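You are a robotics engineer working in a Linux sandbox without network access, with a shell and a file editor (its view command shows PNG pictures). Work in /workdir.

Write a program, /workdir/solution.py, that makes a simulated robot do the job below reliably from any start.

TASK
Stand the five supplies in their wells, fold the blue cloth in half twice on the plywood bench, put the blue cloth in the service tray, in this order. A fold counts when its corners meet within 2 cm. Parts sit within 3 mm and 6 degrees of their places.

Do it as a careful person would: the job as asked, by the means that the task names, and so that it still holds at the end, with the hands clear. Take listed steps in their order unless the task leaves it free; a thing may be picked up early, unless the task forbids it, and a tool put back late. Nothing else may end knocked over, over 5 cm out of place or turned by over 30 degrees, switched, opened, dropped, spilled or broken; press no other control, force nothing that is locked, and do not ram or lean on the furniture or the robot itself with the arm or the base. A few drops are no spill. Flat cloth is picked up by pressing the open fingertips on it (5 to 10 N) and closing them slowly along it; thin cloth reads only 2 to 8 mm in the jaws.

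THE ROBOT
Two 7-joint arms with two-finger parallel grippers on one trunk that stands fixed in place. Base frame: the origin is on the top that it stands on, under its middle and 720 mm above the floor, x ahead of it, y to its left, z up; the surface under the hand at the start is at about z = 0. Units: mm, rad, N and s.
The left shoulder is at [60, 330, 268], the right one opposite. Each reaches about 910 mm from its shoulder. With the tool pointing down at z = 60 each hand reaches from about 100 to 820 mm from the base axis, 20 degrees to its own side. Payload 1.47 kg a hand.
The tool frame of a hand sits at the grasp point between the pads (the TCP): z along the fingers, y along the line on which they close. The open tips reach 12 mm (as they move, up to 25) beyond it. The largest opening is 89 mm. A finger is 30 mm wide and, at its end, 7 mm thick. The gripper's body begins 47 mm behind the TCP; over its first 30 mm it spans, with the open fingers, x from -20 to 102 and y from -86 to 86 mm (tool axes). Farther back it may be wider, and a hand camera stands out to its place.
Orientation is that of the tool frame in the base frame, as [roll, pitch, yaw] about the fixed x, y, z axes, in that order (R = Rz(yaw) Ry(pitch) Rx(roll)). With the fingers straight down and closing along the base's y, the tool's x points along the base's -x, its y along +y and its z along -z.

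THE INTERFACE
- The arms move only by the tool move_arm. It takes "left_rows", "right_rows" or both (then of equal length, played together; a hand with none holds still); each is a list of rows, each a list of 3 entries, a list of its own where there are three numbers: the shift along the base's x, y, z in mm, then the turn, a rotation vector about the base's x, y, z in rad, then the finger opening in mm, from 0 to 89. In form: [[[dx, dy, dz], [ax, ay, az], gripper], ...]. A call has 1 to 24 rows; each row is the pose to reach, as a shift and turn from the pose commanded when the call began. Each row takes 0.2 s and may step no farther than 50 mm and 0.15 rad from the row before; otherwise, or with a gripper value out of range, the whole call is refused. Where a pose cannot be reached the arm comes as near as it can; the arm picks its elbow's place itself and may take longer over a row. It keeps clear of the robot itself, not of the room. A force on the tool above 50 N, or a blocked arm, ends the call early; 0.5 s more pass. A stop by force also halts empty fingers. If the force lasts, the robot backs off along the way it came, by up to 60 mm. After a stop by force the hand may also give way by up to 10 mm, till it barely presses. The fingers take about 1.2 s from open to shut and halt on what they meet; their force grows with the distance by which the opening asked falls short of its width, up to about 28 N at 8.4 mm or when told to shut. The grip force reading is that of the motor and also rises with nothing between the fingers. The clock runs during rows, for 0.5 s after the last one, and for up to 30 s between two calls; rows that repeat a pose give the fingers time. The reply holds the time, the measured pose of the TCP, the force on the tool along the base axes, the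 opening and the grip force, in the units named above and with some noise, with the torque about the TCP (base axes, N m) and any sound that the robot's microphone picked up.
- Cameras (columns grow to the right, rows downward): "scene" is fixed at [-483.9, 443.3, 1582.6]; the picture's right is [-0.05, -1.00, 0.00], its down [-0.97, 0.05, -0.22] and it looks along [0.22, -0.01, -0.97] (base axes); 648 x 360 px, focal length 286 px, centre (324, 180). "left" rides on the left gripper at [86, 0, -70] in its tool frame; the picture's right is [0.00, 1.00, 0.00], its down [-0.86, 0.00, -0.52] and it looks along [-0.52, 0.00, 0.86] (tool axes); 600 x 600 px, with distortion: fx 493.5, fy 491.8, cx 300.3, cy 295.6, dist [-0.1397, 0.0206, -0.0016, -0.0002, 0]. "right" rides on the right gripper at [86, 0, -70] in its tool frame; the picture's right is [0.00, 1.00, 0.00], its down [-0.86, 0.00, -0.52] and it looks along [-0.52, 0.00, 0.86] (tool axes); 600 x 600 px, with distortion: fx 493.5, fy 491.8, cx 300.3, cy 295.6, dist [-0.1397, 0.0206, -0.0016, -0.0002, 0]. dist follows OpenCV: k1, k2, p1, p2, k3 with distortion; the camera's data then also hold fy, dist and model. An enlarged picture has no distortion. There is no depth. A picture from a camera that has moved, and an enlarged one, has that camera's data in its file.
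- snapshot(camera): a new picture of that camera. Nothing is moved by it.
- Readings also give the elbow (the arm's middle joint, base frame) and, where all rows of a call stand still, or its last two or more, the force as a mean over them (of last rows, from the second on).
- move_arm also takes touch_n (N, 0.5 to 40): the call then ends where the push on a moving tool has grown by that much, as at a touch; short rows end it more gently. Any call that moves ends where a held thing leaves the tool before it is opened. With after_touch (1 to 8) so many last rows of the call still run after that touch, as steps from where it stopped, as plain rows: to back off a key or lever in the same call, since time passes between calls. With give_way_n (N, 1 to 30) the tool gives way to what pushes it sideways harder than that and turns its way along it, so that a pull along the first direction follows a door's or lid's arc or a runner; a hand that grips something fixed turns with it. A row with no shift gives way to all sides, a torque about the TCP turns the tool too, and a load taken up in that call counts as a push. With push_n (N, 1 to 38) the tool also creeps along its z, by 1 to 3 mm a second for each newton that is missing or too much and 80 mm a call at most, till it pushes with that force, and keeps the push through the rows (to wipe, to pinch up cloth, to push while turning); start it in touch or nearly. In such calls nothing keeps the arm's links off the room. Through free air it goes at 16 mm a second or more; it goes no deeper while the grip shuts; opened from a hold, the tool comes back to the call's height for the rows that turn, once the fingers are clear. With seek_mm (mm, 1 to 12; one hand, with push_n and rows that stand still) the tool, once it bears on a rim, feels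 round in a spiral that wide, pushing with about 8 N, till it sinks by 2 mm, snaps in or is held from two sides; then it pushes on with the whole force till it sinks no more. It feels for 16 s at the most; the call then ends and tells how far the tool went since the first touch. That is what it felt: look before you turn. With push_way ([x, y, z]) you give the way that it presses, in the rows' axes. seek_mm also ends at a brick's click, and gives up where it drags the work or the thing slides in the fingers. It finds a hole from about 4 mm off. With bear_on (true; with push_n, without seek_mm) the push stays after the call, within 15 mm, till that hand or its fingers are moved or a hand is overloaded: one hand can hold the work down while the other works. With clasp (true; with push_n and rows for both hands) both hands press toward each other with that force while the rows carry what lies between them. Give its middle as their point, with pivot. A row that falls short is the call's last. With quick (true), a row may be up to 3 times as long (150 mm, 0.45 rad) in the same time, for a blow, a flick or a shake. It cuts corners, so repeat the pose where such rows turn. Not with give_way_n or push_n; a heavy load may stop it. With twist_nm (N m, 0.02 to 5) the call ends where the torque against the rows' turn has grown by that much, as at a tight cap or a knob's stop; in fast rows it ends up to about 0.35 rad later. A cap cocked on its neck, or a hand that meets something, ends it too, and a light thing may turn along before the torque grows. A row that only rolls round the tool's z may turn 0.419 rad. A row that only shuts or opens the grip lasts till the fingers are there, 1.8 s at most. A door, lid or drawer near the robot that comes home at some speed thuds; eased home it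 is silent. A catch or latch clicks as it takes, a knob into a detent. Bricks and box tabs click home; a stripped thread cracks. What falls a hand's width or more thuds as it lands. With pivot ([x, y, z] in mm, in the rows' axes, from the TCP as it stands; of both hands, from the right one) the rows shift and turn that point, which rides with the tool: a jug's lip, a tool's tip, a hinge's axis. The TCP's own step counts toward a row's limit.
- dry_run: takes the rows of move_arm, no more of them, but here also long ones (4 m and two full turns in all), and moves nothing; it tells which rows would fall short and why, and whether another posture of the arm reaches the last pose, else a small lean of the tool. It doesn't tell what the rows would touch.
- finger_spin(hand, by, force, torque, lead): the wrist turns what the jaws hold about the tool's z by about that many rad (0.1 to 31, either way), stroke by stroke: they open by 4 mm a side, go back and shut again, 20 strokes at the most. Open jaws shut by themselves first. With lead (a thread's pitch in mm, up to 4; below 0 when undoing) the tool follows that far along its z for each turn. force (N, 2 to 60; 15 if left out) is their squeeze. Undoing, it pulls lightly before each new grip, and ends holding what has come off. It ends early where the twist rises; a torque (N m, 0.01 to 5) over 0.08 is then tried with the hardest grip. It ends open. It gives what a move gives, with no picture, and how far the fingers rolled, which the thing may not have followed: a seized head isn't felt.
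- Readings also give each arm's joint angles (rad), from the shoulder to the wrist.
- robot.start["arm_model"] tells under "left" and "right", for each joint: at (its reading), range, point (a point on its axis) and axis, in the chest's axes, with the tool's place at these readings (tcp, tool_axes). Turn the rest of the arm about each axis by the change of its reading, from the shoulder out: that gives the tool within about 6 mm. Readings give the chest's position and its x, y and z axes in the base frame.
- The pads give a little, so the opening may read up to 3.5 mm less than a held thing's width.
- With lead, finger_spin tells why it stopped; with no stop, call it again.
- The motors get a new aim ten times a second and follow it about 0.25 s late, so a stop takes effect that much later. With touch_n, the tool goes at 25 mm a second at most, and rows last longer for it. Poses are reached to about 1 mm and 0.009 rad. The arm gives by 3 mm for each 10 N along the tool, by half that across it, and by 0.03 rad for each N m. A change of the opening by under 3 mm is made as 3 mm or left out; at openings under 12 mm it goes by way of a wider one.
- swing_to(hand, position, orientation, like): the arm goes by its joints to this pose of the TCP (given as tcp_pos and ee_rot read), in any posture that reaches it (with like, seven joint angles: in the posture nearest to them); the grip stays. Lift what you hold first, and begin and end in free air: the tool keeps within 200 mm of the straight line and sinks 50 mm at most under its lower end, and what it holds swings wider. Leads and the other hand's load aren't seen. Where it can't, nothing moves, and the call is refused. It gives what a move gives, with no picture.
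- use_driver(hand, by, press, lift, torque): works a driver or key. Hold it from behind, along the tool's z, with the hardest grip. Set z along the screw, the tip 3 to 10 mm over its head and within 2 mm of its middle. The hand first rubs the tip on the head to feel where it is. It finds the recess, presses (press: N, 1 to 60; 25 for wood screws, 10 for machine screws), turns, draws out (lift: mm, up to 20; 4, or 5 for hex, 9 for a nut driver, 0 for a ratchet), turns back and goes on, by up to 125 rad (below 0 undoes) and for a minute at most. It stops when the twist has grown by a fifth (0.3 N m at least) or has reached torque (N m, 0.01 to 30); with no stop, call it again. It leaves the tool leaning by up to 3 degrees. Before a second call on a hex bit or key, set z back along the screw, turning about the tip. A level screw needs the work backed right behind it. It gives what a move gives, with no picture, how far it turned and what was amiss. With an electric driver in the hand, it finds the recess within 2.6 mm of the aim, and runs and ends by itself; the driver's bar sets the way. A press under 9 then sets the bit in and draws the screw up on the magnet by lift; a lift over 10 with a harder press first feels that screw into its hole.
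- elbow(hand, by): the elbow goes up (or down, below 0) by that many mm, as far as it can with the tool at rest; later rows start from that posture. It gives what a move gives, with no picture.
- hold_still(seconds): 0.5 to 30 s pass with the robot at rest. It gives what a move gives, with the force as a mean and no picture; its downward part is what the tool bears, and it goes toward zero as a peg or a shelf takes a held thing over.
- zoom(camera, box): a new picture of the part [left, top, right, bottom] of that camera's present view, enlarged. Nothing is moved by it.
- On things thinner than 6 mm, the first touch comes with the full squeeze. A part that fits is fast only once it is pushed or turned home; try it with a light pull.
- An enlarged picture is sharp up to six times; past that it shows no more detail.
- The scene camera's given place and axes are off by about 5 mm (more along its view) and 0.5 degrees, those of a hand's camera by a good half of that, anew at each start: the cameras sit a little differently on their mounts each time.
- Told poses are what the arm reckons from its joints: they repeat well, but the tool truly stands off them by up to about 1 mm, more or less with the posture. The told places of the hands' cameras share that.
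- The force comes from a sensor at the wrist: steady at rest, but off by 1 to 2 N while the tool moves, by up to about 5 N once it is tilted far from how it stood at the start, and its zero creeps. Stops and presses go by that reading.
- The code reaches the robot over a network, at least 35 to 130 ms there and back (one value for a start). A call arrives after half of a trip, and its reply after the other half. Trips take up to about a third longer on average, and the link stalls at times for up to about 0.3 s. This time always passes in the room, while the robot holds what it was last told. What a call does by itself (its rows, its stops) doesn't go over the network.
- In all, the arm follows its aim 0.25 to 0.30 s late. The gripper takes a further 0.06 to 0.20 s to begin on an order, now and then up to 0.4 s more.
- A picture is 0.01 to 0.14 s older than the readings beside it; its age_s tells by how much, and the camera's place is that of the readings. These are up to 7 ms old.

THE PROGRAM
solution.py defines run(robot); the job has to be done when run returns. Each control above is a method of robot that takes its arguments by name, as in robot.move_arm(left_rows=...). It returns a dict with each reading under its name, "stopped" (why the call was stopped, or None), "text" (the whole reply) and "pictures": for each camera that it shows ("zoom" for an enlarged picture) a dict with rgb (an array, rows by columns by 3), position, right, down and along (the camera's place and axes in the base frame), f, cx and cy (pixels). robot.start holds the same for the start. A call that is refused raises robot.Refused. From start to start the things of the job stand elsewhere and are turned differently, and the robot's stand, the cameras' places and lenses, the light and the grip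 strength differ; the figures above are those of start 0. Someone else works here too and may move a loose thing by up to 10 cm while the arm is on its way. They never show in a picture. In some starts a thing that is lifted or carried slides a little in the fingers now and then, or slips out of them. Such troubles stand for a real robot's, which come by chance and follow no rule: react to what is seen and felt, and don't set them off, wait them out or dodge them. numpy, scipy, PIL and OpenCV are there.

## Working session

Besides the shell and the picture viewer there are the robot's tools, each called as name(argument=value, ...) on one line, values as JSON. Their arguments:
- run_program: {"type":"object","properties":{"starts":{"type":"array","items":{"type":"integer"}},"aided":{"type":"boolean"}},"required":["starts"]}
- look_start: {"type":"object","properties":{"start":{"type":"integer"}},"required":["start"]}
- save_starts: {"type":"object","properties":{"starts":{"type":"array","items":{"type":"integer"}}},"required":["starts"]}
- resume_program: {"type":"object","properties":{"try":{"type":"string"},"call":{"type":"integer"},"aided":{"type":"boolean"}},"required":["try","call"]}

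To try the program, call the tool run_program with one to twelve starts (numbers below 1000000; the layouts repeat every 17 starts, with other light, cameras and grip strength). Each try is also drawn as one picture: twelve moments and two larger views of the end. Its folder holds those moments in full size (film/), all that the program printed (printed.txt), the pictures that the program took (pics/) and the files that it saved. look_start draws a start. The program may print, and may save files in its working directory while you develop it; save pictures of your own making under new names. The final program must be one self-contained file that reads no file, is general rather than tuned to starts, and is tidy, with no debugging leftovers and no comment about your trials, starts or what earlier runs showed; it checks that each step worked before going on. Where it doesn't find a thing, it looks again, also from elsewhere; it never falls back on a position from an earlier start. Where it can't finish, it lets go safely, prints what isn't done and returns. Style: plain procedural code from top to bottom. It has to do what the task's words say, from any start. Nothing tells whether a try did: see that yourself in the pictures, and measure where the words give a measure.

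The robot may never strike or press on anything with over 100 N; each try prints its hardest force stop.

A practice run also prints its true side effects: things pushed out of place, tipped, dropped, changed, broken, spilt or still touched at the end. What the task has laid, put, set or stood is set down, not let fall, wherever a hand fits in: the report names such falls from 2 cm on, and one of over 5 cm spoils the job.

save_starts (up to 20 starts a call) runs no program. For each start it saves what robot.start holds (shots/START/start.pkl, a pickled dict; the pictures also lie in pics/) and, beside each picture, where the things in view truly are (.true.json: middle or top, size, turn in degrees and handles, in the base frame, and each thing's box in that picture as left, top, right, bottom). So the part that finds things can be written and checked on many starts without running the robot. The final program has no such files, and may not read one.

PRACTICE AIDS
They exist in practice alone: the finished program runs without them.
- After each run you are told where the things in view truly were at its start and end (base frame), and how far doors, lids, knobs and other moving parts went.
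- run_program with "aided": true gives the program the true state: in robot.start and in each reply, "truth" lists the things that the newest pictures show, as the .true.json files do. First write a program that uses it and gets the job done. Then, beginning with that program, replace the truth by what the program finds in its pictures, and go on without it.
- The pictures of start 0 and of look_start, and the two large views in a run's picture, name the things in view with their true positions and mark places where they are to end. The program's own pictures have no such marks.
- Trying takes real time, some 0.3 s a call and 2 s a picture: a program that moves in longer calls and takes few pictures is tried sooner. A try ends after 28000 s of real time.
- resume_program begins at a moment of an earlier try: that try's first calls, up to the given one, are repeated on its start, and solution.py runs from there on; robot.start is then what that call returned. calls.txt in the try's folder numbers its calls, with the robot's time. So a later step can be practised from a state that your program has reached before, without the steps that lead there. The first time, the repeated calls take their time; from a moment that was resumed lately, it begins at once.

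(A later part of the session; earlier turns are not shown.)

```bash
cd /workdir; for s in 126 127 129 132 133 134 135 128 131; do echo "== $s"; grep -E 'note (pinched|span|spread|bare|misfit|in tray|ahead|clear)|CLOTH (bench|wide|trail|tray)' runs/117_start$s/log.txt | cut -c1-175; done
```

```text
== 126
   CLOTH bench 45 [[854, 34, 9], [783, 73, 1], [629, 62, 1], [757, -37, 26]] [82, 154, 164, 122, 227, 116] 0.24 64.0
   note spread? 264 -0.27 0.23 0.33 -0.08 0.39 50 29
   note clear poses 16
   note pinched right 36.0 3.5
   CLOTH trail 81 [[596, -12, 35], [470, 238, 1], [511, 390, 2], [453, 217, 13]] [282, 157, 182, 271, 412, 30] 0.33 66.0
   CLOTH trail 83 [[603, -60, 32], [471, 188, 1], [512, 341, 3], [457, 167, 12]] [283, 158, 183, 271, 412, 28] 0.33 67.0
   note clear poses 12
   note pinched left 36.0 2.4
   note span 366 381 2.4 3.5
   CLOTH wide 118 [[905, 216, 3], [624, 58, 1], [482, 360, 7], [627, 76, 5]] [323, 334, 319, 311, 447, 18] 0.45 34.0
   note spread? 431 -0.31 0.43 0.3 -0.47 -0.01 9 4
   note clear poses 16
   note pinched right 36.0 0.7
   note clear poses 16
   note pinched right 36.0 0.0
   note clear poses 16
   note pinched right 36.0 2.1
   CLOTH bench 196 [[590, 245, 1], [610, 168, 1], [498, 247, 4], [636, 212, 18]] [79, 137, 144, 59, 92, 54] 0.19 58.0
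   note spread? 155 0.5 0.19 0.63 -0.04 -0.08 3 36
   note clear poses 16
   note pinched right 36.0 4.5
   CLOTH trail 234 [[508, 342, 3], [623, 142, 1], [621, 42, 1], [457, 280, 29]] [231, 100, 290, 84, 320, 218] 0.36 58.0
   note clear poses 12
   note pinched left 36.0 2.8
   note span 321 336 2.8 3.8
   CLOTH wide 268 [[479, 346, 20], [654, 213, 2], [750, 193, 1], [537, 103, 13]] [221, 98, 231, 250, 312, 160] 0.39 26.0
   note spread? 275 0.12 0.38 0.27 -0.06 -0.33 7 114
   note clear poses 16
   note pinched right 36.0 1.8
   note span 232 230 2.8 1.8
   CLOTH wide 306 [[525, 47, 23], [550, 294, 1], [764, 342, 5], [771, 19, 16]] [249, 219, 323, 248, 380, 353] 0.64 24.0
   note spread? 262 -0.05 0.62 0.3 -0.13 -0.04 73 8
   note clear poses 16
   note pinched right 36.0 2.8
   note span 224 222 2.8 2.8
   CLOTH wide 342 [[525, 48, 23], [533, 296, 1], [730, 337, 5], [788, 46, 2]] [249, 201, 297, 265, 354, 357] 0.63 23.0
   CLOTH bench 351 [[523, 30, 10], [533, 296, 1], [730, 337, 5], [788, 46, 2]] [266, 201, 297, 266, 370, 357] 0.64 21.0
   note spread? 250 0.06 0.63 0.33 0.09 0.0 50 19
   note clear poses 16
   note pinched right 36.0 2.8
   CLOTH trail 386 [[725, 233, 22], [520, 398, -32], [552, 252, 1], [575, -6, 40]] [269, 153, 263, 284, 176, 415] 0.66 62.0
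   CLOTH trail 388 [[732, 186, 21], [522, 363, 8], [556, 204, 1], [583, -54, 38]] [275, 163, 262, 283, 177, 423] 0.67 62.0
   CLOTH trail 390 [[736, 142, 21], [524, 316, 8], [561, 156, 1], [590, -101, 39]] [275, 164, 262, 284, 177, 424] 0.67 64.0
   note clear poses 12
   note pinched left 36.0 0.7
   note clear poses 13
   note pinched left 36.0 0.0
   note clear poses 13
   note pinched left 36.0 0.7
== 127
   CLOTH bench 43 [[951, -21, 8], [889, 54, 1], [751, 42, 1], [870, -106, 1]] [98, 138, 190, 118, 210, 162] 0.2 61.0
   note spread? 130 0.14 0.2 0.39 -0.06 -0.31 3 24
   note clear poses 16
   note pinched right 36.0 4.3
   CLOTH trail 73 [[499, 84, 1], [610, -10, 40], [606, 226, 1], [566, 250, 1]] [151, 239, 47, 179, 178, 267] 0.27 68.0
   note clear poses 7
   note pinched left 36.0 0.3
   note clear poses 8
   note pinched left 36.0 2.3
   note span 229 244 1.7 4.3
   CLOTH wide 128 [[737, 96, 3], [795, 252, 8], [537, 254, 1], [493, 155, 16]] [166, 258, 109, 251, 255, 317] 0.52 36.0
   note spread? 276 -0.31 0.52 0.48 0.01 -0.09 18 9
   note clear poses 16
   note pinched right 36.0 5.9
   note clear poses 16
   note pinched right 20.0 0.3
   note clear poses 16
   note pinched right 23.0 1.3
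   note clear poses 16
   note pinched right 20.0 0.0
   note clear poses 16
   note pinched right 28.0 2.3
   note span 210 208 1.7 2.3
   CLOTH wide 249 [[823, 168, 1], [757, 311, 8], [504, 107, 1], [699, 197, 1]] [158, 325, 215, 127, 325, 128] 0.58 32.0
   note spread? 333 0.61 0.57 0.95 -0.03 0.03 6 7
   note clear poses 16
   note pinched right 36.0 3.3
   note span 297 295 1.7 2.6
   CLOTH wide 285 [[943, 91, 2], [832, 237, 7], [524, 128, 1], [635, 225, 1]] [184, 327, 147, 336, 421, 198] 0.5 35.0
   CLOTH bench 293 [[943, 91, 2], [832, 237, 7], [521, 139, 1], [636, 226, 1]] [184, 326, 144, 336, 425, 196] 0.54 30.0
   note spread? 511 0.09 0.53 0.2 -0.2 0.49 64 169
   note clear poses 16
   note pinched right 20.0 0.0
   note clear poses 16
   note pinched right 23.0 2.3
   CLOTH bench 343 [[737, 140, 1], [669, 264, 4], [646, 243, 1], [726, 193, 2]] [142, 31, 94, 54, 137, 92] 0.16 58.0
   note spread? 127 -0.05 0.16 0.37 -0.05 -0.15 30 6
   note clear poses 16
   note pinched right 36.0 4.3
   CLOTH trail 376 [[627, 2, 40], [512, 243, 25], [598, 308, 1], [621, 223, 32]] [268, 110, 93, 222, 309, 111] 0.27 66.0
   note clear poses 8
   note pinched left 36.0 2.3
   note span 292 307 2.0 3.3
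== 129
   CLOTH bench 42 [[913, 2, 1], [882, 110, 2], [750, 177, 1], [792, -8, 1]] [112, 148, 191, 121, 239, 149] 0.27 65.0
   note spread? 170 0.61 0.26 0.54 0.21 0.21 12 69
   note clear poses 16
   note pinched right 36.0 3.1
   CLOTH trail 79 [[591, 246, 1], [609, 370, 4], [641, 223, 1], [629, -11, 40]] [125, 150, 238, 263, 54, 383] 0.33 72.0
   CLOTH trail 81 [[595, 197, 1], [613, 320, 4], [646, 175, 1], [636, -59, 40]] [125, 149, 237, 262, 55, 382] 0.33 74.0
   note clear poses 9
   note pinched left 36.0 2.7
   note span 347 362 2.7 3.1
   CLOTH wide 118 [[670, 76, 2], [546, 325, 4], [646, 76, 1], [923, 199, 1]] [279, 268, 302, 281, 23, 398] 0.46 35.0
   note spread? 322 0.37 0.45 0.17 0.0 0.0 4 197
   note clear poses 16
   note pinched right 36.0 3.9
   note clear poses 16
   note pinched right 20.0 0.0
   note clear poses 16
   note pinched right 23.0 2.0
   note span 273 271 2.7 1.6
   CLOTH wide 195 [[584, 327, 1], [590, 45, 3], [845, 59, 4], [759, 268, 5]] [282, 255, 226, 184, 374, 280] 0.6 35.0
   note spread? 236 -0.14 0.6 1.0 -0.05 -0.35 0 1
   note clear poses 16
   note pinched right 36.0 3.1
   note span 261 259 2.7 3.1
   CLOTH wide 228 [[595, 325, 1], [595, 50, 4], [873, 74, 1], [742, 251, 6]] [274, 280, 220, 165, 375, 249] 0.6 31.0
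   CLOTH bench 235 [[595, 325, 1], [593, 33, 1], [873, 74, 1], [742, 251, 6]] [292, 284, 220, 165, 375, 265] 0.62 30.0
   note spread? 363 -0.19 0.62 0.62 -0.01 0.21 0 138
   note clear poses 16
   note pinched right 36.0 2.7
   CLOTH trail 272 [[633, -8, 40], [716, 221, 9], [453, 377, 21], [720, 222, 9]] [245, 306, 309, 248, 425, 4] 0.47 50.0
   CLOTH trail 274 [[641, -57, 38], [729, 166, 9], [476, 334, 18], [733, 168, 9]] [241, 304, 307, 244, 425, 4] 0.47 50.0
   note clear poses 6
   note pinched left 36.0 0.4
   note clear poses 5
   note pinched left 36.0 3.5
   note span 365 380 3.1 2.7
   CLOTH wide 320 [[945, 191, 16], [636, 103, 2], [521, 329, 11], [631, 108, 1]] [322, 254, 247, 324, 445, 7] 0.44 36.0
   note spread? 367 0.28 0.43 0.27 -0.0 -0.0 6 183
   note clear poses 16
   note pinched right 36.0 3.1
   note span 379 377 2.7 3.1
   CLOTH wide 353 [[948, 199, 2], [634, 102, 1], [530, 322, 19], [641, 109, 3]] [329, 244, 241, 320, 437, 10] 0.45 37.0
   note spread? 366 0.3 0.43 0.22 -0.0 -0.0 5 186
   note clear poses 16
   note pinched right 36.0 3.5
   note clear poses 16
   note pinched right 20.0 0.0
   note clear poses 16
   note pinched right 23.0 1.6
   note clear poses 16
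   note pinched right 20.0 0.0
   note clear poses 16
   note pinched right 28.0 0.0
   note clear poses 16
   note pinched right 34.0 0.0
== 132
   CLOTH bench 45 [[917, 2, 12], [855, 78, 1], [750, 57, 1], [795, -110, 1]] [99, 107, 173, 167, 176, 198] 0.23 60.0
   note spread? 157 0.78 0.22 0.64 0.14 -0.06 35 17
   note clear poses 16
   note pinched right 36.0 2.4
   CLOTH trail 77 [[588, -9, 50], [558, 231, 3], [513, 388, 0], [629, 206, 1]] [247, 163, 216, 224, 407, 75] 0.38 64.0
   CLOTH trail 79 [[598, -56, 49], [563, 184, 3], [514, 340, 1], [634, 161, 1]] [247, 164, 215, 225, 408, 74] 0.38 64.0
   note clear poses 12
   note pinched left 36.0 2.8
   note span 368 383 2.8 2.4
   CLOTH wide 115 [[896, 200, 6], [619, 83, 1], [493, 360, 23], [614, 70, 6]] [300, 305, 315, 310, 434, 15] 0.41 37.0
   note spread? 316 0.43 0.38 0.16 0.0 0.0 16 227
   note clear poses 16
   note pinched right 36.0 2.0
   CLOTH bench 159 [[565, 209, 1], [537, 260, 1], [498, 252, 17], [594, 171, 1]] [59, 44, 126, 47, 81, 106] 0.17 79.0
   note spread? 161 -0.39 0.16 0.84 0.06 -0.08 14 5
   note clear poses 16
   note pinched right 36.0 3.2
   CLOTH trail 197 [[462, 385, 1], [557, 246, 16], [595, -10, 55], [486, 252, 16]] [169, 262, 286, 136, 420, 71] 0.36 61.0
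   CLOTH trail 199 [[476, 337, 1], [569, 197, 16], [603, -57, 52], [499, 204, 16]] [169, 259, 284, 136, 418, 71] 0.36 62.0
   note clear poses 13
   note pinched left 36.0 2.8
   note span 374 389 2.8 2.8
   CLOTH wide 233 [[482, 354, 13], [622, 100, 3], [908, 212, 4], [611, 93, 2]] [290, 307, 320, 291, 450, 13] 0.43 35.0
   note spread? 410 -0.32 0.41 0.42 -0.29 0.0 7 2
   note clear poses 16
   note pinched right 36.0 3.6
   note clear poses 16
   note pinched right 20.0 2.0
   note span 232 230 2.8 2.0
   CLOTH wide 286 [[523, 47, 12], [788, -6, 1], [916, 250, 7], [594, 331, 1]] [271, 287, 332, 293, 443, 389] 0.84 24.0
   note spread? 330 -0.24 0.82 0.99 -0.07 0.06 2 0
   CLOTH bench 295 [[513, 44, 5], [788, -6, 1], [916, 250, 7], [594, 331, 1]] [280, 287, 332, 298, 453, 389] 0.87 24.0
   note spread? 330 -0.24 0.86 0.99 -0.03 0.06 2 0
   note bare left 0.0 2.0
   note bare right 0.0 2.4
   note ahead left [495. 283.] [491.2 288.4] 6.5
   note ahead right [807. 288.] [813.7 288.3] 5.0
   CLOTH bench 337 [[494, 272, 2], [817, 278, 11], [861, 83, 5], [532, 91, 4]] [323, 200, 329, 185, 413, 340] 0.74 30.0
   note spread? 413 0.05 0.73 0.76 -0.08 0.26 1 86
   note clear poses 16
   note pinched right 36.0 2.4
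   CLOTH trail 374 [[593, -11, 38], [544, 288, 2], [601, 382, 33], [573, 272, 1]] [305, 113, 117, 286, 393, 33] 0.33 49.0
   CLOTH trail 376 [[601, -58, 36], [552, 239, 1], [607, 330, 38], [581, 223, 1]] [303, 112, 116, 284, 388, 33] 0.33 50.0
   note clear poses 13
   note pinched left 36.0 2.0
   note span 388 400 2.0 2.4
== 133
   CLOTH bench 43 [[897, -4, 8], [897, 82, 1], [737, 122, 1], [805, -27, 10]] [86, 165, 164, 96, 204, 143] 0.22 64.0
   note spread? 191 -0.39 0.22 0.53 -0.31 -0.34 16 12
   note clear poses 16
   note pinched right 36.0 4.0
   CLOTH trail 71 [[597, -17, 43], [635, 143, 6], [537, 351, 1], [566, 233, 1]] [168, 231, 122, 256, 376, 114] 0.37 68.0
   note clear poses 13
   note pinched left 36.0 3.6
   note span 328 343 3.6 3.6
   CLOTH wide 104 [[865, 209, 14], [702, 115, 1], [489, 349, 27], [577, 103, 5]] [189, 317, 262, 308, 402, 126] 0.44 41.0
   note spread? 372 -0.37 0.42 0.86 -0.3 0.03 34 1
   note clear poses 16
   note pinched right 36.0 2.4
   note span 274 272 3.6 2.4
   CLOTH wide 141 [[821, 214, 1], [608, 330, 7], [532, 56, 29], [779, 160, 1]] [242, 285, 269, 69, 330, 241] 0.62 30.0
   note spread? 280 -0.4 0.6 0.76 -0.23 -0.19 3 3
   CLOTH bench 149 [[821, 214, 1], [608, 330, 7], [524, 32, 5], [779, 160, 1]] [242, 309, 286, 69, 349, 241] 0.63 32.0
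   note spread? 280 -0.4 0.62 0.78 -0.14 -0.21 2 3
   note clear poses 16
   note pinched right 36.0 2.8
   CLOTH trail 176 [[629, 92, 4], [498, 276, 2], [614, 268, 1], [630, 84, 1]] [226, 117, 185, 8, 177, 233] 0.36 59.0
   note clear poses 13
   note pinched left 36.0 4.0
   note span 263 278 4.0 2.8
   CLOTH wide 209 [[693, 122, 2], [483, 337, 3], [462, 153, 7], [793, 110, 3]] [301, 185, 334, 100, 233, 384] 0.54 42.0
   note spread? 296 -0.23 0.53 0.35 0.04 -0.17 16 36
   note clear poses 16
   note pinched right 36.0 5.6
   note clear poses 16
   note pinched right 20.0 0.0
   note clear poses 16
   note pinched right 23.0 2.0
   note span 240 238 3.6 2.0
   CLOTH wide 277 [[771, 228, 4], [547, 34, 9], [626, 217, 4], [856, 144, 1]] [296, 199, 242, 120, 145, 328] 0.37 35.0
   note spread? 212 -0.1 0.36 0 0.35 -0.19 19 54
   note clear poses 16
   note pinched right 36.0 2.4
   note span 289 287 3.2 2.4
   CLOTH wide 304 [[791, 205, 4], [549, 37, 8], [600, 229, 4], [921, 135, 1]] [295, 199, 335, 148, 192, 385] 0.46 36.0
   CLOTH bench 312 [[791, 205, 4], [519, 31, 3], [599, 231, 5], [921, 135, 1]] [322, 215, 336, 148, 193, 416] 0.54 40.0
   note spread? 353 -0.28 0.54 0.81 0.0 0.04 19 2
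   note clear poses 16
   note pinched right 20.0 0.0
   note clear poses 16
   note pinched right 23.0 0.0
   note clear poses 16
   note pinched right 20.0 0.0
   note clear poses 16
   note pinched right 28.0 2.8
   CLOTH bench 400 [[726, 250, 3], [597, 178, 1], [653, 265, 1], [606, 131, 16]] [148, 103, 143, 170, 75, 51] 0.17 50.0
   note spread? 135 -0.62 0.16 0.75 -0.0 0.0 66 1
   note clear poses 16
   note pinched right 36.0 3.2
== 134
   CLOTH bench 43 [[810, 63, 10], [738, 139, 1], [630, 145, 1], [747, -7, 2]] [104, 108, 192, 94, 198, 146] 0.2 67.0
   note spread? 192 -0.69 0.19 0.17 -0.08 0.01 44 14
   note clear poses 16
   note pinched right 36.0 3.5
   CLOTH trail 76 [[593, 45, 51], [582, 308, 3], [508, 445, 0], [629, 295, 1]] [268, 157, 193, 258, 413, 48] 0.41 60.0
   CLOTH trail 78 [[603, -2, 49], [590, 260, 3], [516, 399, 1], [637, 248, 1]] [267, 157, 193, 257, 413, 49] 0.41 60.0
   note clear poses 12
   note pinched left 36.0 2.9
   note span 368 383 2.9 3.5
   CLOTH wide 111 [[897, 260, 16], [610, 130, 1], [482, 402, 11], [607, 123, 10]] [316, 301, 306, 321, 439, 12] 0.45 38.0
   note spread? 423 -0.31 0.43 0.4 -0.37 0.01 6 1
   note clear poses 16
   note pinched right 36.0 0.8
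   note clear poses 16
   note pinched right 36.0 1.3
   note clear poses 16
   note pinched right 36.0 0.3
   CLOTH bench 179 [[894, 208, 17], [595, 127, 1], [481, 409, 19], [593, 117, 10]] [310, 304, 313, 314, 459, 14] 0.47 33.0
   note spread? 457 -0.45 0.46 0.59 0.26 0.01 5 2
   note clear poses 16
   note pinched right 20.0 1.6
   note clear poses 16
   note pinched right 23.0 0.8
   note clear poses 16
   note pinched right 20.0 2.4
   CLOTH bench 240 [[653, 231, 20], [608, 223, 1], [711, 267, 8], [576, 234, 1]] [50, 111, 138, 79, 69, 34] 0.21 52.0
   note spread? 223 0.4 0.2 0.35 -0.05 -0.09 46 35
   note clear poses 16
   note pinched right 36.0 3.5
   CLOTH trail 280 [[474, 76, 49], [526, 267, 4], [472, 375, 2], [613, 168, 5]] [203, 120, 250, 172, 302, 132] 0.33 67.0
   note clear poses 12
   note pinched left 36.0 2.9
   note span 312 327 2.9 3.5
   CLOTH wide 313 [[721, 313, 31], [588, 247, 1], [482, 410, 5], [709, 193, 12]] [152, 194, 314, 122, 259, 133] 0.29 39.0
   note spread? 348 -0.26 0.27 0.28 0.13 0.37 9 29
   note clear poses 16
   note pinched right 36.0 1.9
   note span 261 259 2.9 1.9
   CLOTH wide 349 [[751, 337, 1], [528, 305, 5], [524, 47, 6], [820, 51, 1]] [226, 258, 296, 294, 368, 388] 0.67 28.0
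   note spread? 280 0.14 0.66 1.0 -0.0 0.08 0 3
   CLOTH bench 357 [[751, 337, 1], [528, 305, 5], [532, 16, 12], [820, 51, 1]] [226, 289, 290, 294, 388, 388] 0.71 27.0
   note spread? 305 0.13 0.7 0.93 0.03 0.08 25 3
   note clear poses 16
   note pinched right 36.0 1.6
   note clear poses 16
   note pinched right 36.0 1.9
== 135
   CLOTH bench 44 [[892, -20, 7], [825, 29, 1], [675, -10, 1], [818, -95, 1]] [83, 156, 167, 106, 218, 125] 0.21 63.0
   note spread? 128 0.82 0.21 0.6 0.12 -0.1 14 31
   note clear poses 16
   note pinched right 36.0 4.4
   CLOTH trail 78 [[599, -4, 44], [540, 237, 2], [475, 382, 2], [551, 230, 1]] [251, 159, 170, 242, 407, 13] 0.37 64.0
   CLOTH trail 80 [[605, -51, 42], [544, 187, 2], [479, 332, 2], [556, 180, 1]] [248, 159, 170, 239, 405, 13] 0.36 67.0
   note clear poses 13
   note pinched left 36.0 3.6
   note span 368 383 3.6 4.0
   CLOTH wide 116 [[904, 218, 1], [636, 121, 1], [489, 351, 17], [624, 72, 5]] [285, 274, 310, 316, 436, 50] 0.41 36.0
   note spread? 411 -0.3 0.39 0.24 0.0 0.0 11 4
   note clear poses 16
   note pinched right 36.0 1.5
   note clear poses 16
   note pinched right 36.0 1.1
   note clear poses 16
   note pinched right 36.0 1.5
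   CLOTH bench 182 [[907, 177, 9], [631, 120, 1], [499, 368, 14], [610, 71, 6]] [281, 282, 317, 315, 450, 54] 0.41 37.0
   note spread? 450 -0.43 0.4 0.37 -0.35 -0.01 2 4
   note clear poses 16
   note pinched right 20.0 0.0
   note clear poses 16
   note pinched right 23.0 2.5
   CLOTH bench 228 [[686, 206, 21], [697, 213, 7], [615, 139, 5], [672, 159, 4]] [19, 110, 61, 52, 99, 59] 0.17 63.0
   note spread? 134 -0.56 0.17 0.83 -0.11 -0.12 6 11
   note clear poses 16
   note pinched right 36.0 4.8
   CLOTH trail 265 [[468, 267, 10], [506, -35, 8], [535, -13, 1], [516, 24, 7]] [304, 37, 42, 248, 288, 60] 0.25 61.0
   note clear poses 13
   note pinched left 36.0 2.9
   note span 266 281 2.9 3.2
   CLOTH wide 297 [[479, 355, 17], [724, 163, 26], [817, 95, 1], [731, 182, 9]] [311, 118, 123, 305, 427, 27] 0.29 40.0
   note spread? 384 -0.56 0.28 0.63 -0.0 0.0 68 86
   note clear poses 16
   note pinched right 36.0 4.0
   note clear poses 16
   note pinched right 20.0 0.0
   note clear poses 16
   note pinched right 23.0 2.1
   note span 250 248 2.9 2.1
   CLOTH wide 368 [[523, 48, 17], [836, 105, 1], [910, 247, 12], [589, 319, 1]] [318, 161, 329, 279, 435, 327] 0.72 39.0
   note spread? 330 -0.21 0.71 0.99 -0.08 0.05 1 0
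   CLOTH bench 376 [[527, 39, 5], [837, 104, 1], [910, 247, 12], [589, 319, 1]] [316, 161, 329, 287, 436, 328] 0.74 36.0
   note spread? 330 -0.21 0.73 1.0 -0.02 0.03 1 0
   note bare left 0.0 2.1
   note bare right 0.0 2.1
== 128
   CLOTH bench 42 [[936, 30, 5], [883, 141, 1], [766, 169, 1], [797, -15, 1]] [123, 121, 186, 146, 220, 178] 0.21 63.0
   note spread? 176 0.45 0.2 0.26 0.19 0.34 43 84
   note clear poses 16
   note pinched right 36.0 3.6
   CLOTH trail 68 [[641, -10, 48], [518, 204, 1], [497, 360, 1], [496, 182, 1]] [251, 157, 177, 245, 399, 31] 0.31 68.0
   CLOTH trail 70 [[648, -58, 45], [524, 156, 1], [502, 311, 1], [501, 134, 1]] [251, 156, 177, 245, 399, 32] 0.31 69.0
   note clear poses 2
   note pinched left 36.0 2.8
   note span 354 369 2.5 3.1
   CLOTH wide 104 [[953, 214, 1], [659, 85, 1], [546, 322, 1], [682, 51, 1]] [321, 263, 304, 317, 422, 41] 0.47 34.0
   note spread? 315 0.5 0.44 0.13 -0.0 -0.0 18 208
   note clear poses 16
   note pinched right 36.0 1.7
   note clear poses 16
   note pinched right 36.0 2.5
   note span 280 278 2.5 2.5
   CLOTH wide 159 [[889, 326, 5], [556, 318, 3], [586, 37, 1], [891, 8, 1]] [333, 282, 306, 318, 418, 456] 0.91 22.0
   note spread? 329 0.01 0.88 1.0 0.01 0.0 0 1
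   CLOTH bench 166 [[889, 326, 5], [556, 318, 3], [568, 8, 8], [892, 9, 1]] [333, 311, 324, 317, 452, 456] 0.94 15.0
   note spread? 329 0.01 0.93 1.0 -0.02 0.0 0 0
   note bare left 0.0 2.5
   note bare right 0.0 2.0
   note ahead left [519. 276.] [516.4 274.9] 2.6
   note ahead right [847. 284.] [849.2 285.2] 2.5
   note misfit strip 15.6
   CLOTH bench 245 [[706, 3, 5], [705, 323, 6], [706, 336, 1], [714, 3, 1]] [320, 14, 333, 9, 333, 320] 0.5 16.0
   note spread? 160 -0.01 0.5 1.0 -0.01 -0.03 2 2
   note clear poses 16
   note pinched right 20.0 0.8
   note clear poses 16
   note pinched right 23.0 0.0
   note clear poses 16
   note pinched right 20.0 0.0
   note clear poses 16
   note pinched right 28.0 2.0
   CLOTH bench 336 [[706, 205, 13], [711, 119, 1], [801, 213, 4], [665, 141, 1]] [87, 130, 154, 77, 96, 51] 0.22 48.0
   note spread? 207 0.27 0.22 0.36 0.24 -0.09 41 38
   note clear poses 16
   note pinched right 36.0 9.5
   CLOTH trail 363 [[470, 383, 5], [669, 221, 1], [623, -5, 58], [581, 263, 2]] [256, 237, 277, 163, 420, 97] 0.38 58.0
   CLOTH trail 365 [[482, 334, 5], [678, 170, 1], [631, -52, 56], [590, 214, 2]] [256, 233, 274, 162, 417, 98] 0.38 58.0
   note clear poses 5
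   note pinched left 36.0 3.9
   note span 372 387 3.9 9.5
   CLOTH wide 398 [[523, 339, 1], [680, 88, 13], [952, 187, 17], [641, 81, 1]] [297, 289, 329, 284, 456, 42] 0.47 30.0
   note spread? 320 0.02 0.45 0.18 -0.27 -0.38 1 103
   note clear poses 16
   note pinched right 36.0 0.0
   note clear poses 16
   note pinched right 36.0 2.8
   note span 242 240 3.9 2.5
== 131
   CLOTH bench 44 [[914, -97, 1], [865, -1, 1], [713, 6, 1], [795, -148, 22]] [107, 153, 176, 131, 226, 164] 0.24 61.0
   note spread? 164 0.67 0.23 0.38 0.25 0.16 19 90
   note clear poses 16
   note pinched right 36.0 2.4
   CLOTH trail 79 [[710, 133, 1], [495, 335, 1], [564, 225, 1], [624, -8, 58]] [295, 130, 247, 175, 172, 371] 0.38 73.0
   note clear poses 12
   note pinched left 36.0 1.9
   note span 329 344 1.9 2.4
   CLOTH wide 108 [[704, 91, 1], [529, 349, 12], [604, 212, 4], [914, 225, 11]] [313, 157, 310, 249, 158, 404] 0.49 30.0
   note spread? 250 0.63 0.47 0.25 -0.0 -0.0 25 127
   note clear poses 16
   note pinched right 36.0 2.9
   note span 262 260 1.9 2.9
   CLOTH wide 144 [[858, 13, 7], [548, 43, 10], [535, 337, 1], [867, 331, 1]] [311, 294, 332, 318, 457, 430] 0.9 17.0
   note spread? 332 -0.03 0.88 0.68 -0.12 0.04 1 2
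   CLOTH bench 152 [[858, 13, 7], [552, 22, 1], [535, 337, 1], [867, 331, 1]] [306, 316, 332, 318, 457, 441] 0.92 15.0
   note spread? 332 -0.03 0.92 0.73 -0.08 0.04 1 2
   note bare left 0.0 2.4
   note bare right 0.0 2.4
   note ahead left [532. 292.] [530.6 288.4] 1.5
   note ahead right [863. 287.] [864.  286.8] 0.8
   note misfit strip 2.1
   note pinched napkin 3.5 4.8
   note misfit square 5.4
   CLOTH tray 341 [[472, 185, 8], [472, 190, 16], [468, 187, 15], [470, 184, 6]] [9, 5, 10, 4, 8, 12] 0.24 31.0
   note in tray [[108.0, 39.0], [-54.0, 88.0], [-91.0, -84.0], [44.0, -112.0]] [170. 176. 138. 165.] [4, 2, 5, 2]
   CLOTH tray 344 [[472, 185, 8], [472, 190, 16], [468, 187, 15], [470, 184, 6]] [9, 5, 10, 4, 8, 12] 0.24 31.0
   note in tray [[109.0, 39.0], [-55.0, 87.0], [-91.0, -85.0], [44.0, -112.0]] [171. 176. 138. 164.] [3, 2, 6, 1]
   note clear poses 16
   note pinched right 40.0 3.5
   CLOTH bench 381 [[610, 153, 5], [626, 119, 6], [578, 153, 1], [725, 165, 1]] [38, 60, 148, 115, 33, 109] 0.18 56.0
   note spread? 172 -0.02 0.17 0.51 0.32 0.18 25 22
   note clear poses 16
   note pinched right 20.0 2.4
```

```bash
cd /workdir; cat dev/mm.py; python3 dev/mm.py 8 0 240 '117_start12[6789]/K*[hel].png' ; ls -la /tmp/m.png
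```

```text
import cv2,sys,glob,numpy as np,os
# mm.py cols cx cy half pattern... : crop of top views centred on the cloth
cols=int(sys.argv[1]); half=int(sys.argv[2]); out=int(sys.argv[3]); ims=[]
for pat in sys.argv[4:]:
  for f in sorted(glob.glob('runs/'+pat)):
    im=cv2.imread(f); m=(im.min(2)>250); ys,xs=np.nonzero(m)
    cx,cy=((xs.min()+xs.max())//2,(ys.min()+ys.max())//2) if len(xs) else (300,400)
    im=cv2.copyMakeBorder(im,half,half,half,half,0)[cy:cy+2*half,cx:cx+2*half]
    im=cv2.resize(im,(out,out),interpolation=cv2.INTER_AREA if out<2*half else cv2.INTER_CUBIC)
    cv2.putText(im,f.split('/')[1].replace('_start','/')+' '+os.path.basename(f)[:-4],(3,13),0,0.45,(0,255,255),1); ims.append(im)
while len(ims)%cols: ims.append(ims[0]*0)
cv2.imwrite('/tmp/m.png',np.vstack([np.hstack(ims[i:i+cols]) for i in range(0,len(ims),cols)]))
-rw-r--r-- 1 agent agent 1389148 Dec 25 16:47 /tmp/m.pngTraceback (most recent call last):
  File "/workdir/dev/mm.py", line 9, in <module>
    im=cv2.resize(im,(out,out),interpolation=cv2.INTER_AREA if out<2*half else cv2.INTER_CUBIC)
cv2.error: OpenCV(4.12.0) /io/opencv/modules/imgproc/src/resize.cpp:4208: error: (-215:Assertion failed) !ssize.empty() in function 'resize'
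```

```bash
cd /workdir; for s in 126 134 135; do echo "== $s"; awk '/CLOTH wide/{n++} n==1' runs/117_start$s/log.txt | grep -v '>>' | cut -c1-150 | head -42; done
```

```text
== 126
   CLOTH wide 118 [[905, 216, 3], [624, 58, 1], [482, 360, 7], [627, 76, 5]] [323, 334, 319, 311, 447, 18] 0.45 34.0
   note spread? 431 -0.31 0.43 0.3 -0.47 -0.01 9 4
   note clear poses 16
 121.0 swing r [633.4  97.7 133.9] l[-0.1  0. ] y72 F[ 0.1  0.  -0.2] w88.9 T[-28.  14. -10.] q[0.9, 0.2, -1.0, 2.2, 0.2, 0.8, 2.4]
 122.5  r [633.9  97.1 134.6] l[-0.1  0. ] y72 F[-0.1  0.1  0. ] w36.0 T[-21.  -7.   0.] q[0.9, 0.2, -1.0, 2.2, 0.2, 0.8, 2.4]
 124.9  r [633.7  97.3  32.3] l[-0.1  0. ] y72 F[0.1 0.  0. ] w36.0 T[-28.  14. -10.] q[0.7, 0.4, -0.8, 2.3, 0.5, 0.6, 2.2]
 127.4  r [634.9  97.9  27.3] l[0.1 0.3] y72 F[-0.5 -1.1  8.4] w36.0 T[-35.  35.  10.] q[0.7, 0.5, -0.8, 2.3, 0.6, 0.6, 2.2]
 136.8  r [634.3  99.3  27.4] l[0.3 0.1] y72 F[-1.8  0.9  6.3] w1.0 T[ 21.  35. -20.] q[0.7, 0.5, -0.8, 2.3, 0.6, 0.6, 2.2]
 137.9  r [634.1  96.9  38. ] l[ 0.4 -0.1] y72 F[0.4 0.1 0.1] w0.7 T[-28.  57.  10.] q[0.7, 0.4, -0.8, 2.3, 0.5, 0.6, 2.2]
   note pinched right 36.0 0.7
 140.9  r [634.1  97.4 138. ] l[0.3 0. ] y72 F[0.1 0.1 0. ] w31.5 T[-21.  21.  10.] q[0.9, 0.2, -1.0, 2.2, 0.2, 0.8, 2.4]
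   note clear poses 16
 142.7 swing r [635.9 105.1 134.8] l[ 0.  -0.2] y72 F[-0.1  0.1  0.1] w31.5 T[-28.  -0.  10.] q[0.9, 0.2, -1.1, 2.2, 0.3, 0.9, 2.4]
 144.1  r [636.5 104.  133.9] l[-0.1  0.2] y72 F[-0.1 -0.2  0.1] w35.7 T[ 28. -14.   0.] q[0.9, 0.2, -1.1, 2.2, 0.3, 0.9, 2.4]
 145.7  r [636.1 104.8  31.7] l[ 0.3 -0.1] y72 F[ 0.5 -0.1  0.2] w35.7 T[-14.  71.   0.] q[0.7, 0.5, -0.8, 2.2, 0.6, 0.6, 2.2]
 148.2  r [638.  105.9  27.2] l[0.4 0.1] y72 F[-1.4 -1.  10.9] w36.0 T[-14.  99.   0.] q[0.7, 0.5, -0.8, 2.2, 0.6, 0.6, 2.1]
 153.0  r [638.9 106.3  27.2] l[0.5 0.1] y72 F[-0.6  1.  12.5] w0.0 T[-127.  113.    0.] q[0.7, 0.5, -0.8, 2.2, 0.6, 0.6, 2.1]
 154.1  r [636.2 104.6  34.7] l[0.2 0. ] y72 F[0.4 0.  0. ] w0.0 T[-21.  64.   0.] q[0.7, 0.5, -0.8, 2.2, 0.6, 0.7, 2.2]
   note pinched right 36.0 0.0
 157.4  r [636.1 104.9 138.6] l[0.4 0.1] y72 F[-0.1 -0.1 -0.2] w31.5 T[-14. -14.   0.] q[0.9, 0.2, -1.1, 2.2, 0.2, 0.9, 2.4]
   note clear poses 16
 158.3 swing r [638.4 110.6 135.2] l[0.3 0. ] y72 F[ 0.  -0.1 -0.2] w31.5 T[21. -7.  0.] q[0.9, 0.2, -1.0, 2.2, 0.3, 0.9, 2.4]
 159.7  r [637.5 110.  134.1] l[-0.2 -0.2] y72 F[0.3 0.  0. ] w35.7 T[-14.  42.  10.] q[0.9, 0.2, -1.0, 2.2, 0.3, 0.9, 2.4]
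 161.5  r [637.8 110.5  30.7] l[-0.4  0.3] y72 F[-0.1  0.3  0. ] w35.7 T[-64. -21.  20.] q[0.7, 0.5, -0.8, 2.2, 0.6, 0.7, 2.1]
 163.9  r [639.6 110.9  26.9] l[-0.2  0.4] y72 F[-1.1 -1.1 10.3] w36.4 T[-127.   71.  -10.] q[0.7, 0.5, -0.8, 2.2, 0.6, 0.7, 2.1]
 173.2  r [640.9 112.5  27.1] l[0.2 0.4] y72 F[-1.  -0.  11.5] w2.1 T[-71.  28.   0.] q[0.7, 0.5, -0.8, 2.2, 0.6, 0.7, 2.1]
 174.2  r [638.9 110.9  35.9] l[-0.2  0.2] y72 F[-0.1  0.2 -0.5] w2.1 T[-28.  -0.  10.] q[0.7, 0.5, -0.8, 2.2, 0.6, 0.7, 2.2]
   note pinched right 36.0 2.1
 177.9  l [487.4 262.1 373.1] l[19.6 -0.6] y175 F[-0.5  0.1 -0.2] w2.4 T[-14. -71. -10.] q[0.9, 0.5, -0.1, 1.1, 0.0, 1.2, -0.1]
 177.9  r [712.5 119.8 372.2] l[-0.1  0.1] y158 F[ 0.2 -0.2 -0.2] w0.3 T[ 7. 21.  0.] q[0.5, 0.3, -0.9, 1.3, 0.2, 1.6, 0.8]
 179.5  r [712.6 119.8 372. ] l[-0.   0.2] y158 F[ 0.   0.  -0.3] w35.7 T[-14. -14.  10.] q[0.5, 0.3, -0.9, 1.3, 0.2, 1.6, 0.8]
 181.2 swing r [ 719.4 -200.5  329.8] l[12.1 -0. ] y180 F[-0.1  0.2  0.2] w35.7 T[-49.   7. -10.] q[-0.0, -0.4, -0.7, 2.1, -0.3, 1.1, 0.2]
 184.6  l [531.9 241.7  42.3] l[ 8.2 -0.2] y180 F[-0.8 -0.1  1.2] w2.4 T[-14. -99. -10.] q[0.9, 1.0, -0.0, 1.1, 0.0, 0.9, 0.0]
 188.2  l [531.6 241.4 140.1] l[ 8.  -0.3] y180 F[-0.6 -0.3 -0.4] w31.8 T[ 35. -92.  10.] q[0.8, 0.9, -0.0, 1.0, 0.0, 1.1, 0.0]
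 190.8 swing l [149.8 390.2 329.9] l[11.9 -0.3] y180 F[-0.5 -0.2  0. ] w31.8 T[ 21. -78.  20.] q[-0.4, -0.7, 0.6, 2.3, 0.5, 1.3, -0.8]
 192.3  l [149.9 389.9 330. ] l[12.1  0.4] y180 F[-0.6 -0.3  0. ] w36.0 T[ 28. -85.  10.] q[-0.4, -0.7, 0.6, 2.3, 0.5, 1.3, -0.8]
 194.3 swing r [646.2 176.7 485.2] l[31.  0.] y180 F[-0.   0.3 -0.4] w35.7 T[-21. -35. -10.] q[-0.2, -0.1, 0.4, 1.5, -0.4, 1.4, 1.0]
 195.7  r [646.6 175.9 486. ] l[31.  0.] y180 F[-0.   0.1 -0.5] w88.9 T[  0. -42.   0.] q[-0.2, -0.1, 0.4, 1.5, -0.4, 1.4, 1.0]
   CLOTH bench 196 [[590, 245, 1], [610, 168, 1], [498, 247, 4], [636, 212, 18]] [79, 137, 144, 59, 92, 54] 0.19 58.0
   note spread? 155 0.5 0.19 0.63 -0.04 -0.08 3 36
   note clear poses 16
 199.7 swing r [493.7 280.2 134. ] l[-0.2  0.1] y348 F[ 0.1  0.  -0.2] w88.9 T[ 7. 21.  0.] q[-0.2, 0.3, 0.6, 2.0, -0.2, 0.9, -1.6]
== 134
   CLOTH wide 111 [[897, 260, 16], [610, 130, 1], [482, 402, 11], [607, 123, 10]] [316, 301, 306, 321, 439, 12] 0.45 38.0
   note spread? 423 -0.31 0.43 0.4 -0.37 0.01 6 1
   note clear poses 16
 113.7 swing r [617.2 155.9 133.7] l[-0.  -0.2] y64 F[-0.1  0.1 -0.4] w88.3 T[-35.  -7.  10.] q[0.8, 0.3, -0.9, 2.1, 0.3, 0.9, 2.6]
 115.1  r [617.9 156.3 135.2] l[0.3 0.2] y64 F[0.2 0.1 0.1] w36.5 T[-21.  21.  10.] q[0.9, 0.3, -0.9, 2.1, 0.3, 0.9, 2.6]
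 116.8  r [618.1 155.9  30.9] l[-0.3  0.2] y64 F[ 0.4 -0.1 -0.5] w36.5 T[14. 57. 10.] q[0.7, 0.5, -0.7, 2.2, 0.5, 0.7, 2.4]
 119.2  r [620.3 157.   26.7] l[-0.1  0.5] y63 F[-1.1 -1.1  9.1] w36.8 T[-163.   64.   10.] q[0.7, 0.5, -0.7, 2.1, 0.5, 0.7, 2.4]
 128.5  r [620.7 157.5  27. ] l[-0.4  0.3] y64 F[-0.8  0.3  7. ] w1.3 T[-49.  78. -10.] q[0.7, 0.5, -0.7, 2.1, 0.5, 0.7, 2.4]
 129.6  r [619.5 155.5  36.4] l[-0.5  0.1] y63 F[ 0.3 -0.1 -0.2] w0.8 T[ 7. 35.  0.] q[0.7, 0.5, -0.7, 2.1, 0.5, 0.7, 2.5]
   note pinched right 36.0 0.8
 133.0  r [619.  155.1 138.6] l[-0.5  0.1] y64 F[0.1 0.3 0. ] w31.7 T[-28.  28.   0.] q[0.8, 0.3, -0.9, 2.1, 0.3, 0.9, 2.6]
   note clear poses 16
 133.9 swing r [622.  163.6 134.8] l[ 0.1 -0. ] y64 F[0.6 0.6 0. ] w31.7 T[-49.  49.   0.] q[0.8, 0.3, -0.9, 2.1, 0.3, 0.9, 2.6]
 135.3  r [621.3 162.8 134.3] l[0.1 0.1] y64 F[ 0.4 -0.4 -0.2] w35.5 T[64. 64. 10.] q[0.8, 0.3, -0.9, 2.1, 0.3, 0.9, 2.6]
 137.0  r [621.2 162.7  30.7] l[-0.  -0.1] y64 F[-0.1 -0.4 -0.2] w35.5 T[ 28. -14.   0.] q[0.7, 0.5, -0.7, 2.1, 0.5, 0.7, 2.5]
 139.5  r [623.2 164.5  26.3] l[0.1 0.1] y64 F[-1.2 -2.1 11.8] w36.0 T[-92.  78.   0.] q[0.7, 0.5, -0.7, 2.1, 0.5, 0.7, 2.5]
 144.5  r [624.  165.5  26.6] l[0.3 0.2] y63 F[-0.6 -0.7 12.8] w1.3 T[-127.   28.  -10.] q[0.7, 0.5, -0.7, 2.1, 0.5, 0.7, 2.5]
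 145.6  r [621.2 162.8  33.4] l[-0.  -0.1] y63 F[-0.2  1.1 -0.1] w1.3 T[-0. 42.  0.] q[0.7, 0.5, -0.7, 2.1, 0.5, 0.7, 2.5]
   note pinched right 36.0 1.3
 148.9  r [620.8 163.2 138.7] l[ 0. -0.] y64 F[-0.2  0.2  0.1] w32.0 T[-42. -28. -10.] q[0.8, 0.3, -0.8, 2.1, 0.3, 0.9, 2.6]
   note clear poses 16
 149.7 swing r [623.8 168.3 134.4] l[-0.  -0.1] y64 F[ 0.2  0.2 -0.2] w32.0 T[-42.  28.   0.] q[0.8, 0.3, -0.8, 2.1, 0.3, 0.9, 2.6]
 151.2  r [624.2 168.2 134.3] l[-0.  -0.1] y64 F[ 0.4  0.3 -0.2] w36.0 T[-57.  57.  10.] q[0.8, 0.3, -0.8, 2.1, 0.3, 0.9, 2.6]
 152.8  r [624.  169.4  31.4] l[0.  0.1] y63 F[-0.4  0.1  0. ] w36.0 T[-21. -49.   0.] q[0.7, 0.5, -0.7, 2.1, 0.5, 0.7, 2.5]
 155.3  r [625.4 170.6  26.6] l[0.2 0.4] y63 F[-1.1 -0.7  9.6] w36.5 T[-92.  78.  10.] q[0.7, 0.5, -0.7, 2.1, 0.5, 0.7, 2.5]
 163.6  r [626.1 172.1  26.9] l[0.4 0.3] y63 F[-0.1  0.7 10.1] w1.6 T[-99.  99. -10.] q[0.7, 0.5, -0.7, 2.1, 0.5, 0.7, 2.5]
 164.6  r [624.7 169.2  34.6] l[0.2 0. ] y63 F[ 0.1  0.1 -0.3] w0.3 T[-21.  21.  10.] q[0.7, 0.5, -0.7, 2.1, 0.5, 0.7, 2.5]
   note pinched right 36.0 0.3
 167.8  r [625.5 169.  139.7] l[0.3 0.2] y63 F[0.1 0.4 0.3] w32.3 T[-71. -14.  10.] q[0.8, 0.3, -0.8, 2.0, 0.3, 0.9, 2.6]
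 171.3  l [512.1 395.  141.8] l[13.9  2.4] y158 F[-0.2  0.1  0.8] w31.7 T[-7. -7.  0.] q[0.5, 0.8, 0.1, 1.3, -0.1, 0.9, -0.5]
 173.8 swing l [150.  390.  330.3] l[12.2 -0.1] y180 F[-0.1 -0.1  0.5] w31.7 T[28.  0. 10.] q[-0.4, -0.7, 0.6, 2.3, 0.5, 1.3, -0.8]
 175.2  l [149.9 389.9 330. ] l[11.7  0.2] y180 F[0.1 0.1 0.4] w35.5 T[-0. 28.  0.] q[-0.4, -0.7, 0.6, 2.3, 0.5, 1.3, -0.8]
 177.9 swing r [646.6 224.2 485.6] l[30.9  0.1] y180 F[-0.1  0.4 -0.3] w32.3 T[-57. -42. -30.] q[0.6, 0.1, -0.4, 1.4, -0.4, 1.4, 1.0]
 179.3  r [646.6 224.2 485.7] l[31.4 -0.3] y180 F[ 0.5  0.2 -0.1] w88.8 T[-35.  64. -10.] q[0.6, 0.1, -0.4, 1.4, -0.4, 1.4, 1.0]
   CLOTH bench 179 [[894, 208, 17], [595, 127, 1], [481, 409, 19], [593, 117, 10]] [310, 304, 313, 314, 459, 14] 0.47 33.0
   note spread? 457 -0.45 0.46 0.59 0.26 0.01 5 2
   note clear poses 16
 181.4 swing r [830.6 200.6 133.7] l[-0.2 -0.2] y208 F[ 0.4  0.3 -0.7] w88.8 T[-49.  64.  10.] q[-0.2, 0.9, -0.0, 1.1, 0.0, 1.2, 0.1]
 182.8  r [830.6 200.7 135.1] l[0.2 0.2] y209 F[ 0.4  0.1 -0.1] w20.0 T[-21.  49.   0.] q[-0.2, 0.8, -0.0, 1.1, 0.0, 1.2, 0.1]
 184.5  r [830.5 200.5  32.4] l[0.1 0.1] y208 F[ 0.8  0.4 -0.3] w20.0 T[-71.  99.  20.] q[-0.2, 1.0, -0.0, 1.2, 0.0, 1.0, 0.1]
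 187.0  r [831.5 204.4  26.5] l[0.2 0.9] y209 F[-2.3  0.6 11.9] w20.8 T[113. 212.  20.] q[-0.2, 1.0, -0.0, 1.2, 0.0, 1.0, 0.1]
 190.8  r [833.3 203.2  28.7] l[0.2 0.5] y209 F[-2.1 -1.4 13.1] w3.5 T[-14. 170.  20.] q[-0.2, 1.0, -0.0, 1.1, 0.0, 1.0, 0.1]
== 135
   CLOTH wide 116 [[904, 218, 1], [636, 121, 1], [489, 351, 17], [624, 72, 5]] [285, 274, 310, 316, 436, 50] 0.41 36.0
   note spread? 411 -0.3 0.39 0.24 0.0 0.0 11 4
   note clear poses 16
 119.3 swing r [634.4 109.3 133.7] l[-0.1  0.3] y73 F[-0.1 -0.1 -0.1] w88.7 T[ 21.  -7. -10.] q[1.0, 0.2, -1.1, 2.2, 0.3, 0.9, 2.4]
 120.7  r [634.  109.  134.9] l[ 0.2 -0.4] y73 F[ 0.   0.  -0.2] w35.9 T[  0.   0. -10.] q[1.0, 0.2, -1.1, 2.2, 0.3, 0.9, 2.4]
 122.4  r [634.2 109.2  31.3] l[-0.2 -0.2] y73 F[-0.2 -0.2  0.1] w35.9 T[ 35. -21. -10.] q[0.7, 0.5, -0.8, 2.2, 0.6, 0.7, 2.1]
 124.9  r [635.8 110.4  27.7] l[-0.1  0. ] y73 F[-1.8 -1.1  8.6] w36.5 T[-42.  85. -10.] q[0.7, 0.5, -0.8, 2.2, 0.6, 0.7, 2.1]
 133.2  r [636.3 111.4  28. ] l[-0.1  0.3] y73 F[-1.1 -0.2  8. ] w2.1 T[  7.  49. -20.] q[0.7, 0.5, -0.8, 2.2, 0.6, 0.7, 2.1]
 134.2  r [634.5 109.4  37.9] l[-0.2 -0. ] y73 F[ 0.   0.  -0.2] w1.5 T[ 14.  14. -10.] q[0.7, 0.5, -0.8, 2.2, 0.6, 0.7, 2.1]
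   note pinched right 36.0 1.5
 137.5  r [634.8 109.5 138.9] l[-0.1  0.1] y73 F[ 0.1 -0.1 -0.2] w31.9 T[ 28.  28. -10.] q[1.0, 0.2, -1.1, 2.2, 0.3, 0.9, 2.4]
   note clear poses 16
 138.5 swing r [637.1 117.2 134.5] l[-0.2 -0. ] y73 F[ 0.1 -0.1 -0.2] w31.9 T[28. 28.  0.] q[0.9, 0.3, -1.0, 2.2, 0.3, 0.9, 2.3]
 139.9  r [636.1 116.2 134.3] l[0.5 0. ] y73 F[-0.1 -0.2  0. ] w35.9 T[28.  0.  0.] q[0.9, 0.3, -1.1, 2.2, 0.3, 0.9, 2.4]
 142.4  r [636.4 117.4  32.1] l[-0.3 -0. ] y73 F[-0.1  0.1  0. ] w35.9 T[-14. -14. -10.] q[0.7, 0.5, -0.8, 2.2, 0.6, 0.7, 2.2]
 144.9  r [639.  118.9  27.4] l[-0.4  0.3] y72 F[-1.5 -1.2 11.8] w36.5 T[-85. 113. -20.] q[0.7, 0.5, -0.8, 2.2, 0.6, 0.7, 2.1]
 149.0  r [639.9 120.1  27.9] l[-0.3  0.2] y73 F[-1.2 -0.4 11.5] w1.5 T[-78.  78.   0.] q[0.7, 0.5, -0.8, 2.2, 0.6, 0.7, 2.1]
 150.0  r [636.7 117.5  35.2] l[-0.4  0. ] y73 F[ 0.1 -0.2 -0.1] w1.1 T[35. 21.  0.] q[0.7, 0.5, -0.8, 2.2, 0.6, 0.7, 2.2]
   note pinched right 36.0 1.1
 153.3  r [637.4 116.8 138.2] l[-0.4  0. ] y73 F[-0.1 -0.1 -0.1] w31.5 T[ 28. -14.   0.] q[0.9, 0.2, -1.0, 2.1, 0.3, 0.9, 2.4]
   note clear poses 16
 154.2 swing r [638.7 122.6 135.2] l[0.2 0.1] y73 F[ 0.  -0.3 -0.2] w31.5 T[28.  0.  0.] q[0.9, 0.3, -1.0, 2.1, 0.3, 0.9, 2.4]
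 155.7  r [637.7 123.1 134.3] l[-0.1 -0.3] y73 F[ 0.  -0.3 -0.2] w35.5 T[35.  7.  0.] q[0.9, 0.3, -1.0, 2.1, 0.3, 0.9, 2.4]
 157.4  r [638.8 122.6  31.1] l[-0.3  0.2] y73 F[ 0.1 -0.2  0. ] w35.5 T[28. 14.  0.] q[0.7, 0.5, -0.8, 2.2, 0.6, 0.7, 2.2]
 159.8  r [640.1 123.5  27.3] l[-0.4  0.3] y73 F[-2.  -1.4 10.5] w36.5 T[-120.  163.  -10.] q[0.7, 0.5, -0.8, 2.2, 0.6, 0.7, 2.2]
 166.1  r [641.  124.2  27.5] l[-0.4  0.2] y73 F[-1.6 -0.5 12. ] w1.5 T[-141.   99.  -10.] q[0.7, 0.5, -0.8, 2.2, 0.6, 0.7, 2.2]
 167.2  r [639.6 122.3  35.7] l[-0.4  0.1] y73 F[ 0.1 -0.4 -0.2] w1.5 T[64. 21.  0.] q[0.7, 0.5, -0.8, 2.2, 0.6, 0.7, 2.2]
   note pinched right 36.0 1.5
 170.5  r [638.9 121.8 138.8] l[-0.4  0.2] y73 F[ 0.1 -0.1  0. ] w32.5 T[ 14.  28. -10.] q[0.9, 0.3, -1.0, 2.1, 0.3, 0.9, 2.4]
 173.6  l [504.  343.1 139.7] l[14.1  1.3] y158 F[ 0.1  0.1 -0.5] w32.5 T[-35.  35. -10.] q[0.7, 0.7, -0.1, 1.4, 0.1, 0.8, -0.5]
 176.0 swing l [150.3 389.9 329.8] l[12.1 -0.3] y180 F[ 0.3  0.1 -0.1] w32.5 T[-28.  57. -10.] q[-0.4, -0.7, 0.6, 2.3, 0.5, 1.3, -0.8]
 177.4  l [150.  390.3 330.7] l[11.9  0.4] y180 F[ 0.4  0.2 -0.2] w35.5 T[-57.  57. -10.] q[-0.4, -0.7, 0.6, 2.3, 0.5, 1.3, -0.8]
 180.7 swing r [647.5 174.9 485.2] l[31.   0.2] y180 F[ 0.  -0.1 -0.2] w32.5 T[21. -7. 20.] q[-0.2, -0.1, 0.3, 1.5, -0.4, 1.4, 1.0]
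 182.1  r [647.6 175.  485.3] l[31.3 -0.1] y180 F[ 0.1 -0.1 -0.2] w88.7 T[35. 21. 20.] q[-0.2, -0.1, 0.3, 1.5, -0.4, 1.4, 1.0]
   CLOTH bench 182 [[907, 177, 9], [631, 120, 1], [499, 368, 14], [610, 71, 6]] [281, 282, 317, 315, 450, 54] 0.41 37.0
   note spread? 450 -0.43 0.4 0.37 -0.35 -0.01 2 4
   note clear poses 16
 184.8 swing r [851.7 140.5 134. ] l[ 0.1 -0.3] y234 F[ 0.1 -0.3  0. ] w88.7 T[49. 35.  0.] q[-0.3, 0.8, 0.0, 1.2, -0.0, 1.2, -0.4]
 186.3  r [851.6 139.9 134.6] l[-0.1  0.2] y234 F[ 0.4 -0.1 -0.2] w19.9 T[ 14.  71. -10.] q[-0.3, 0.8, 0.0, 1.2, -0.0, 1.2, -0.4]
 187.9  r [851.8 140.7  32.1] l[0.1 0.3] y234 F[ 0.  -0.1 -0.3] w19.9 T[ 21.  -7. -10.] q[-0.3, 0.9, 0.0, 1.3, 0.0, 1.0, -0.4]
 190.4  r [853.9 142.   27.4] l[0.3 1. ] y234 F[-2.3 -1.5 11.4] w20.3 T[233. 106.  40.] q[-0.3, 0.9, 0.0, 1.3, 0.0, 0.9, -0.4]
 193.1  r [853.9 144.1  26.7] l[0.4 0.7] y234 F[-2.6  0.2 11.9] w0.0 T[191.  35.  40.] q[-0.3, 0.9, 0.0, 1.3, 0.0, 0.9, -0.4]
```

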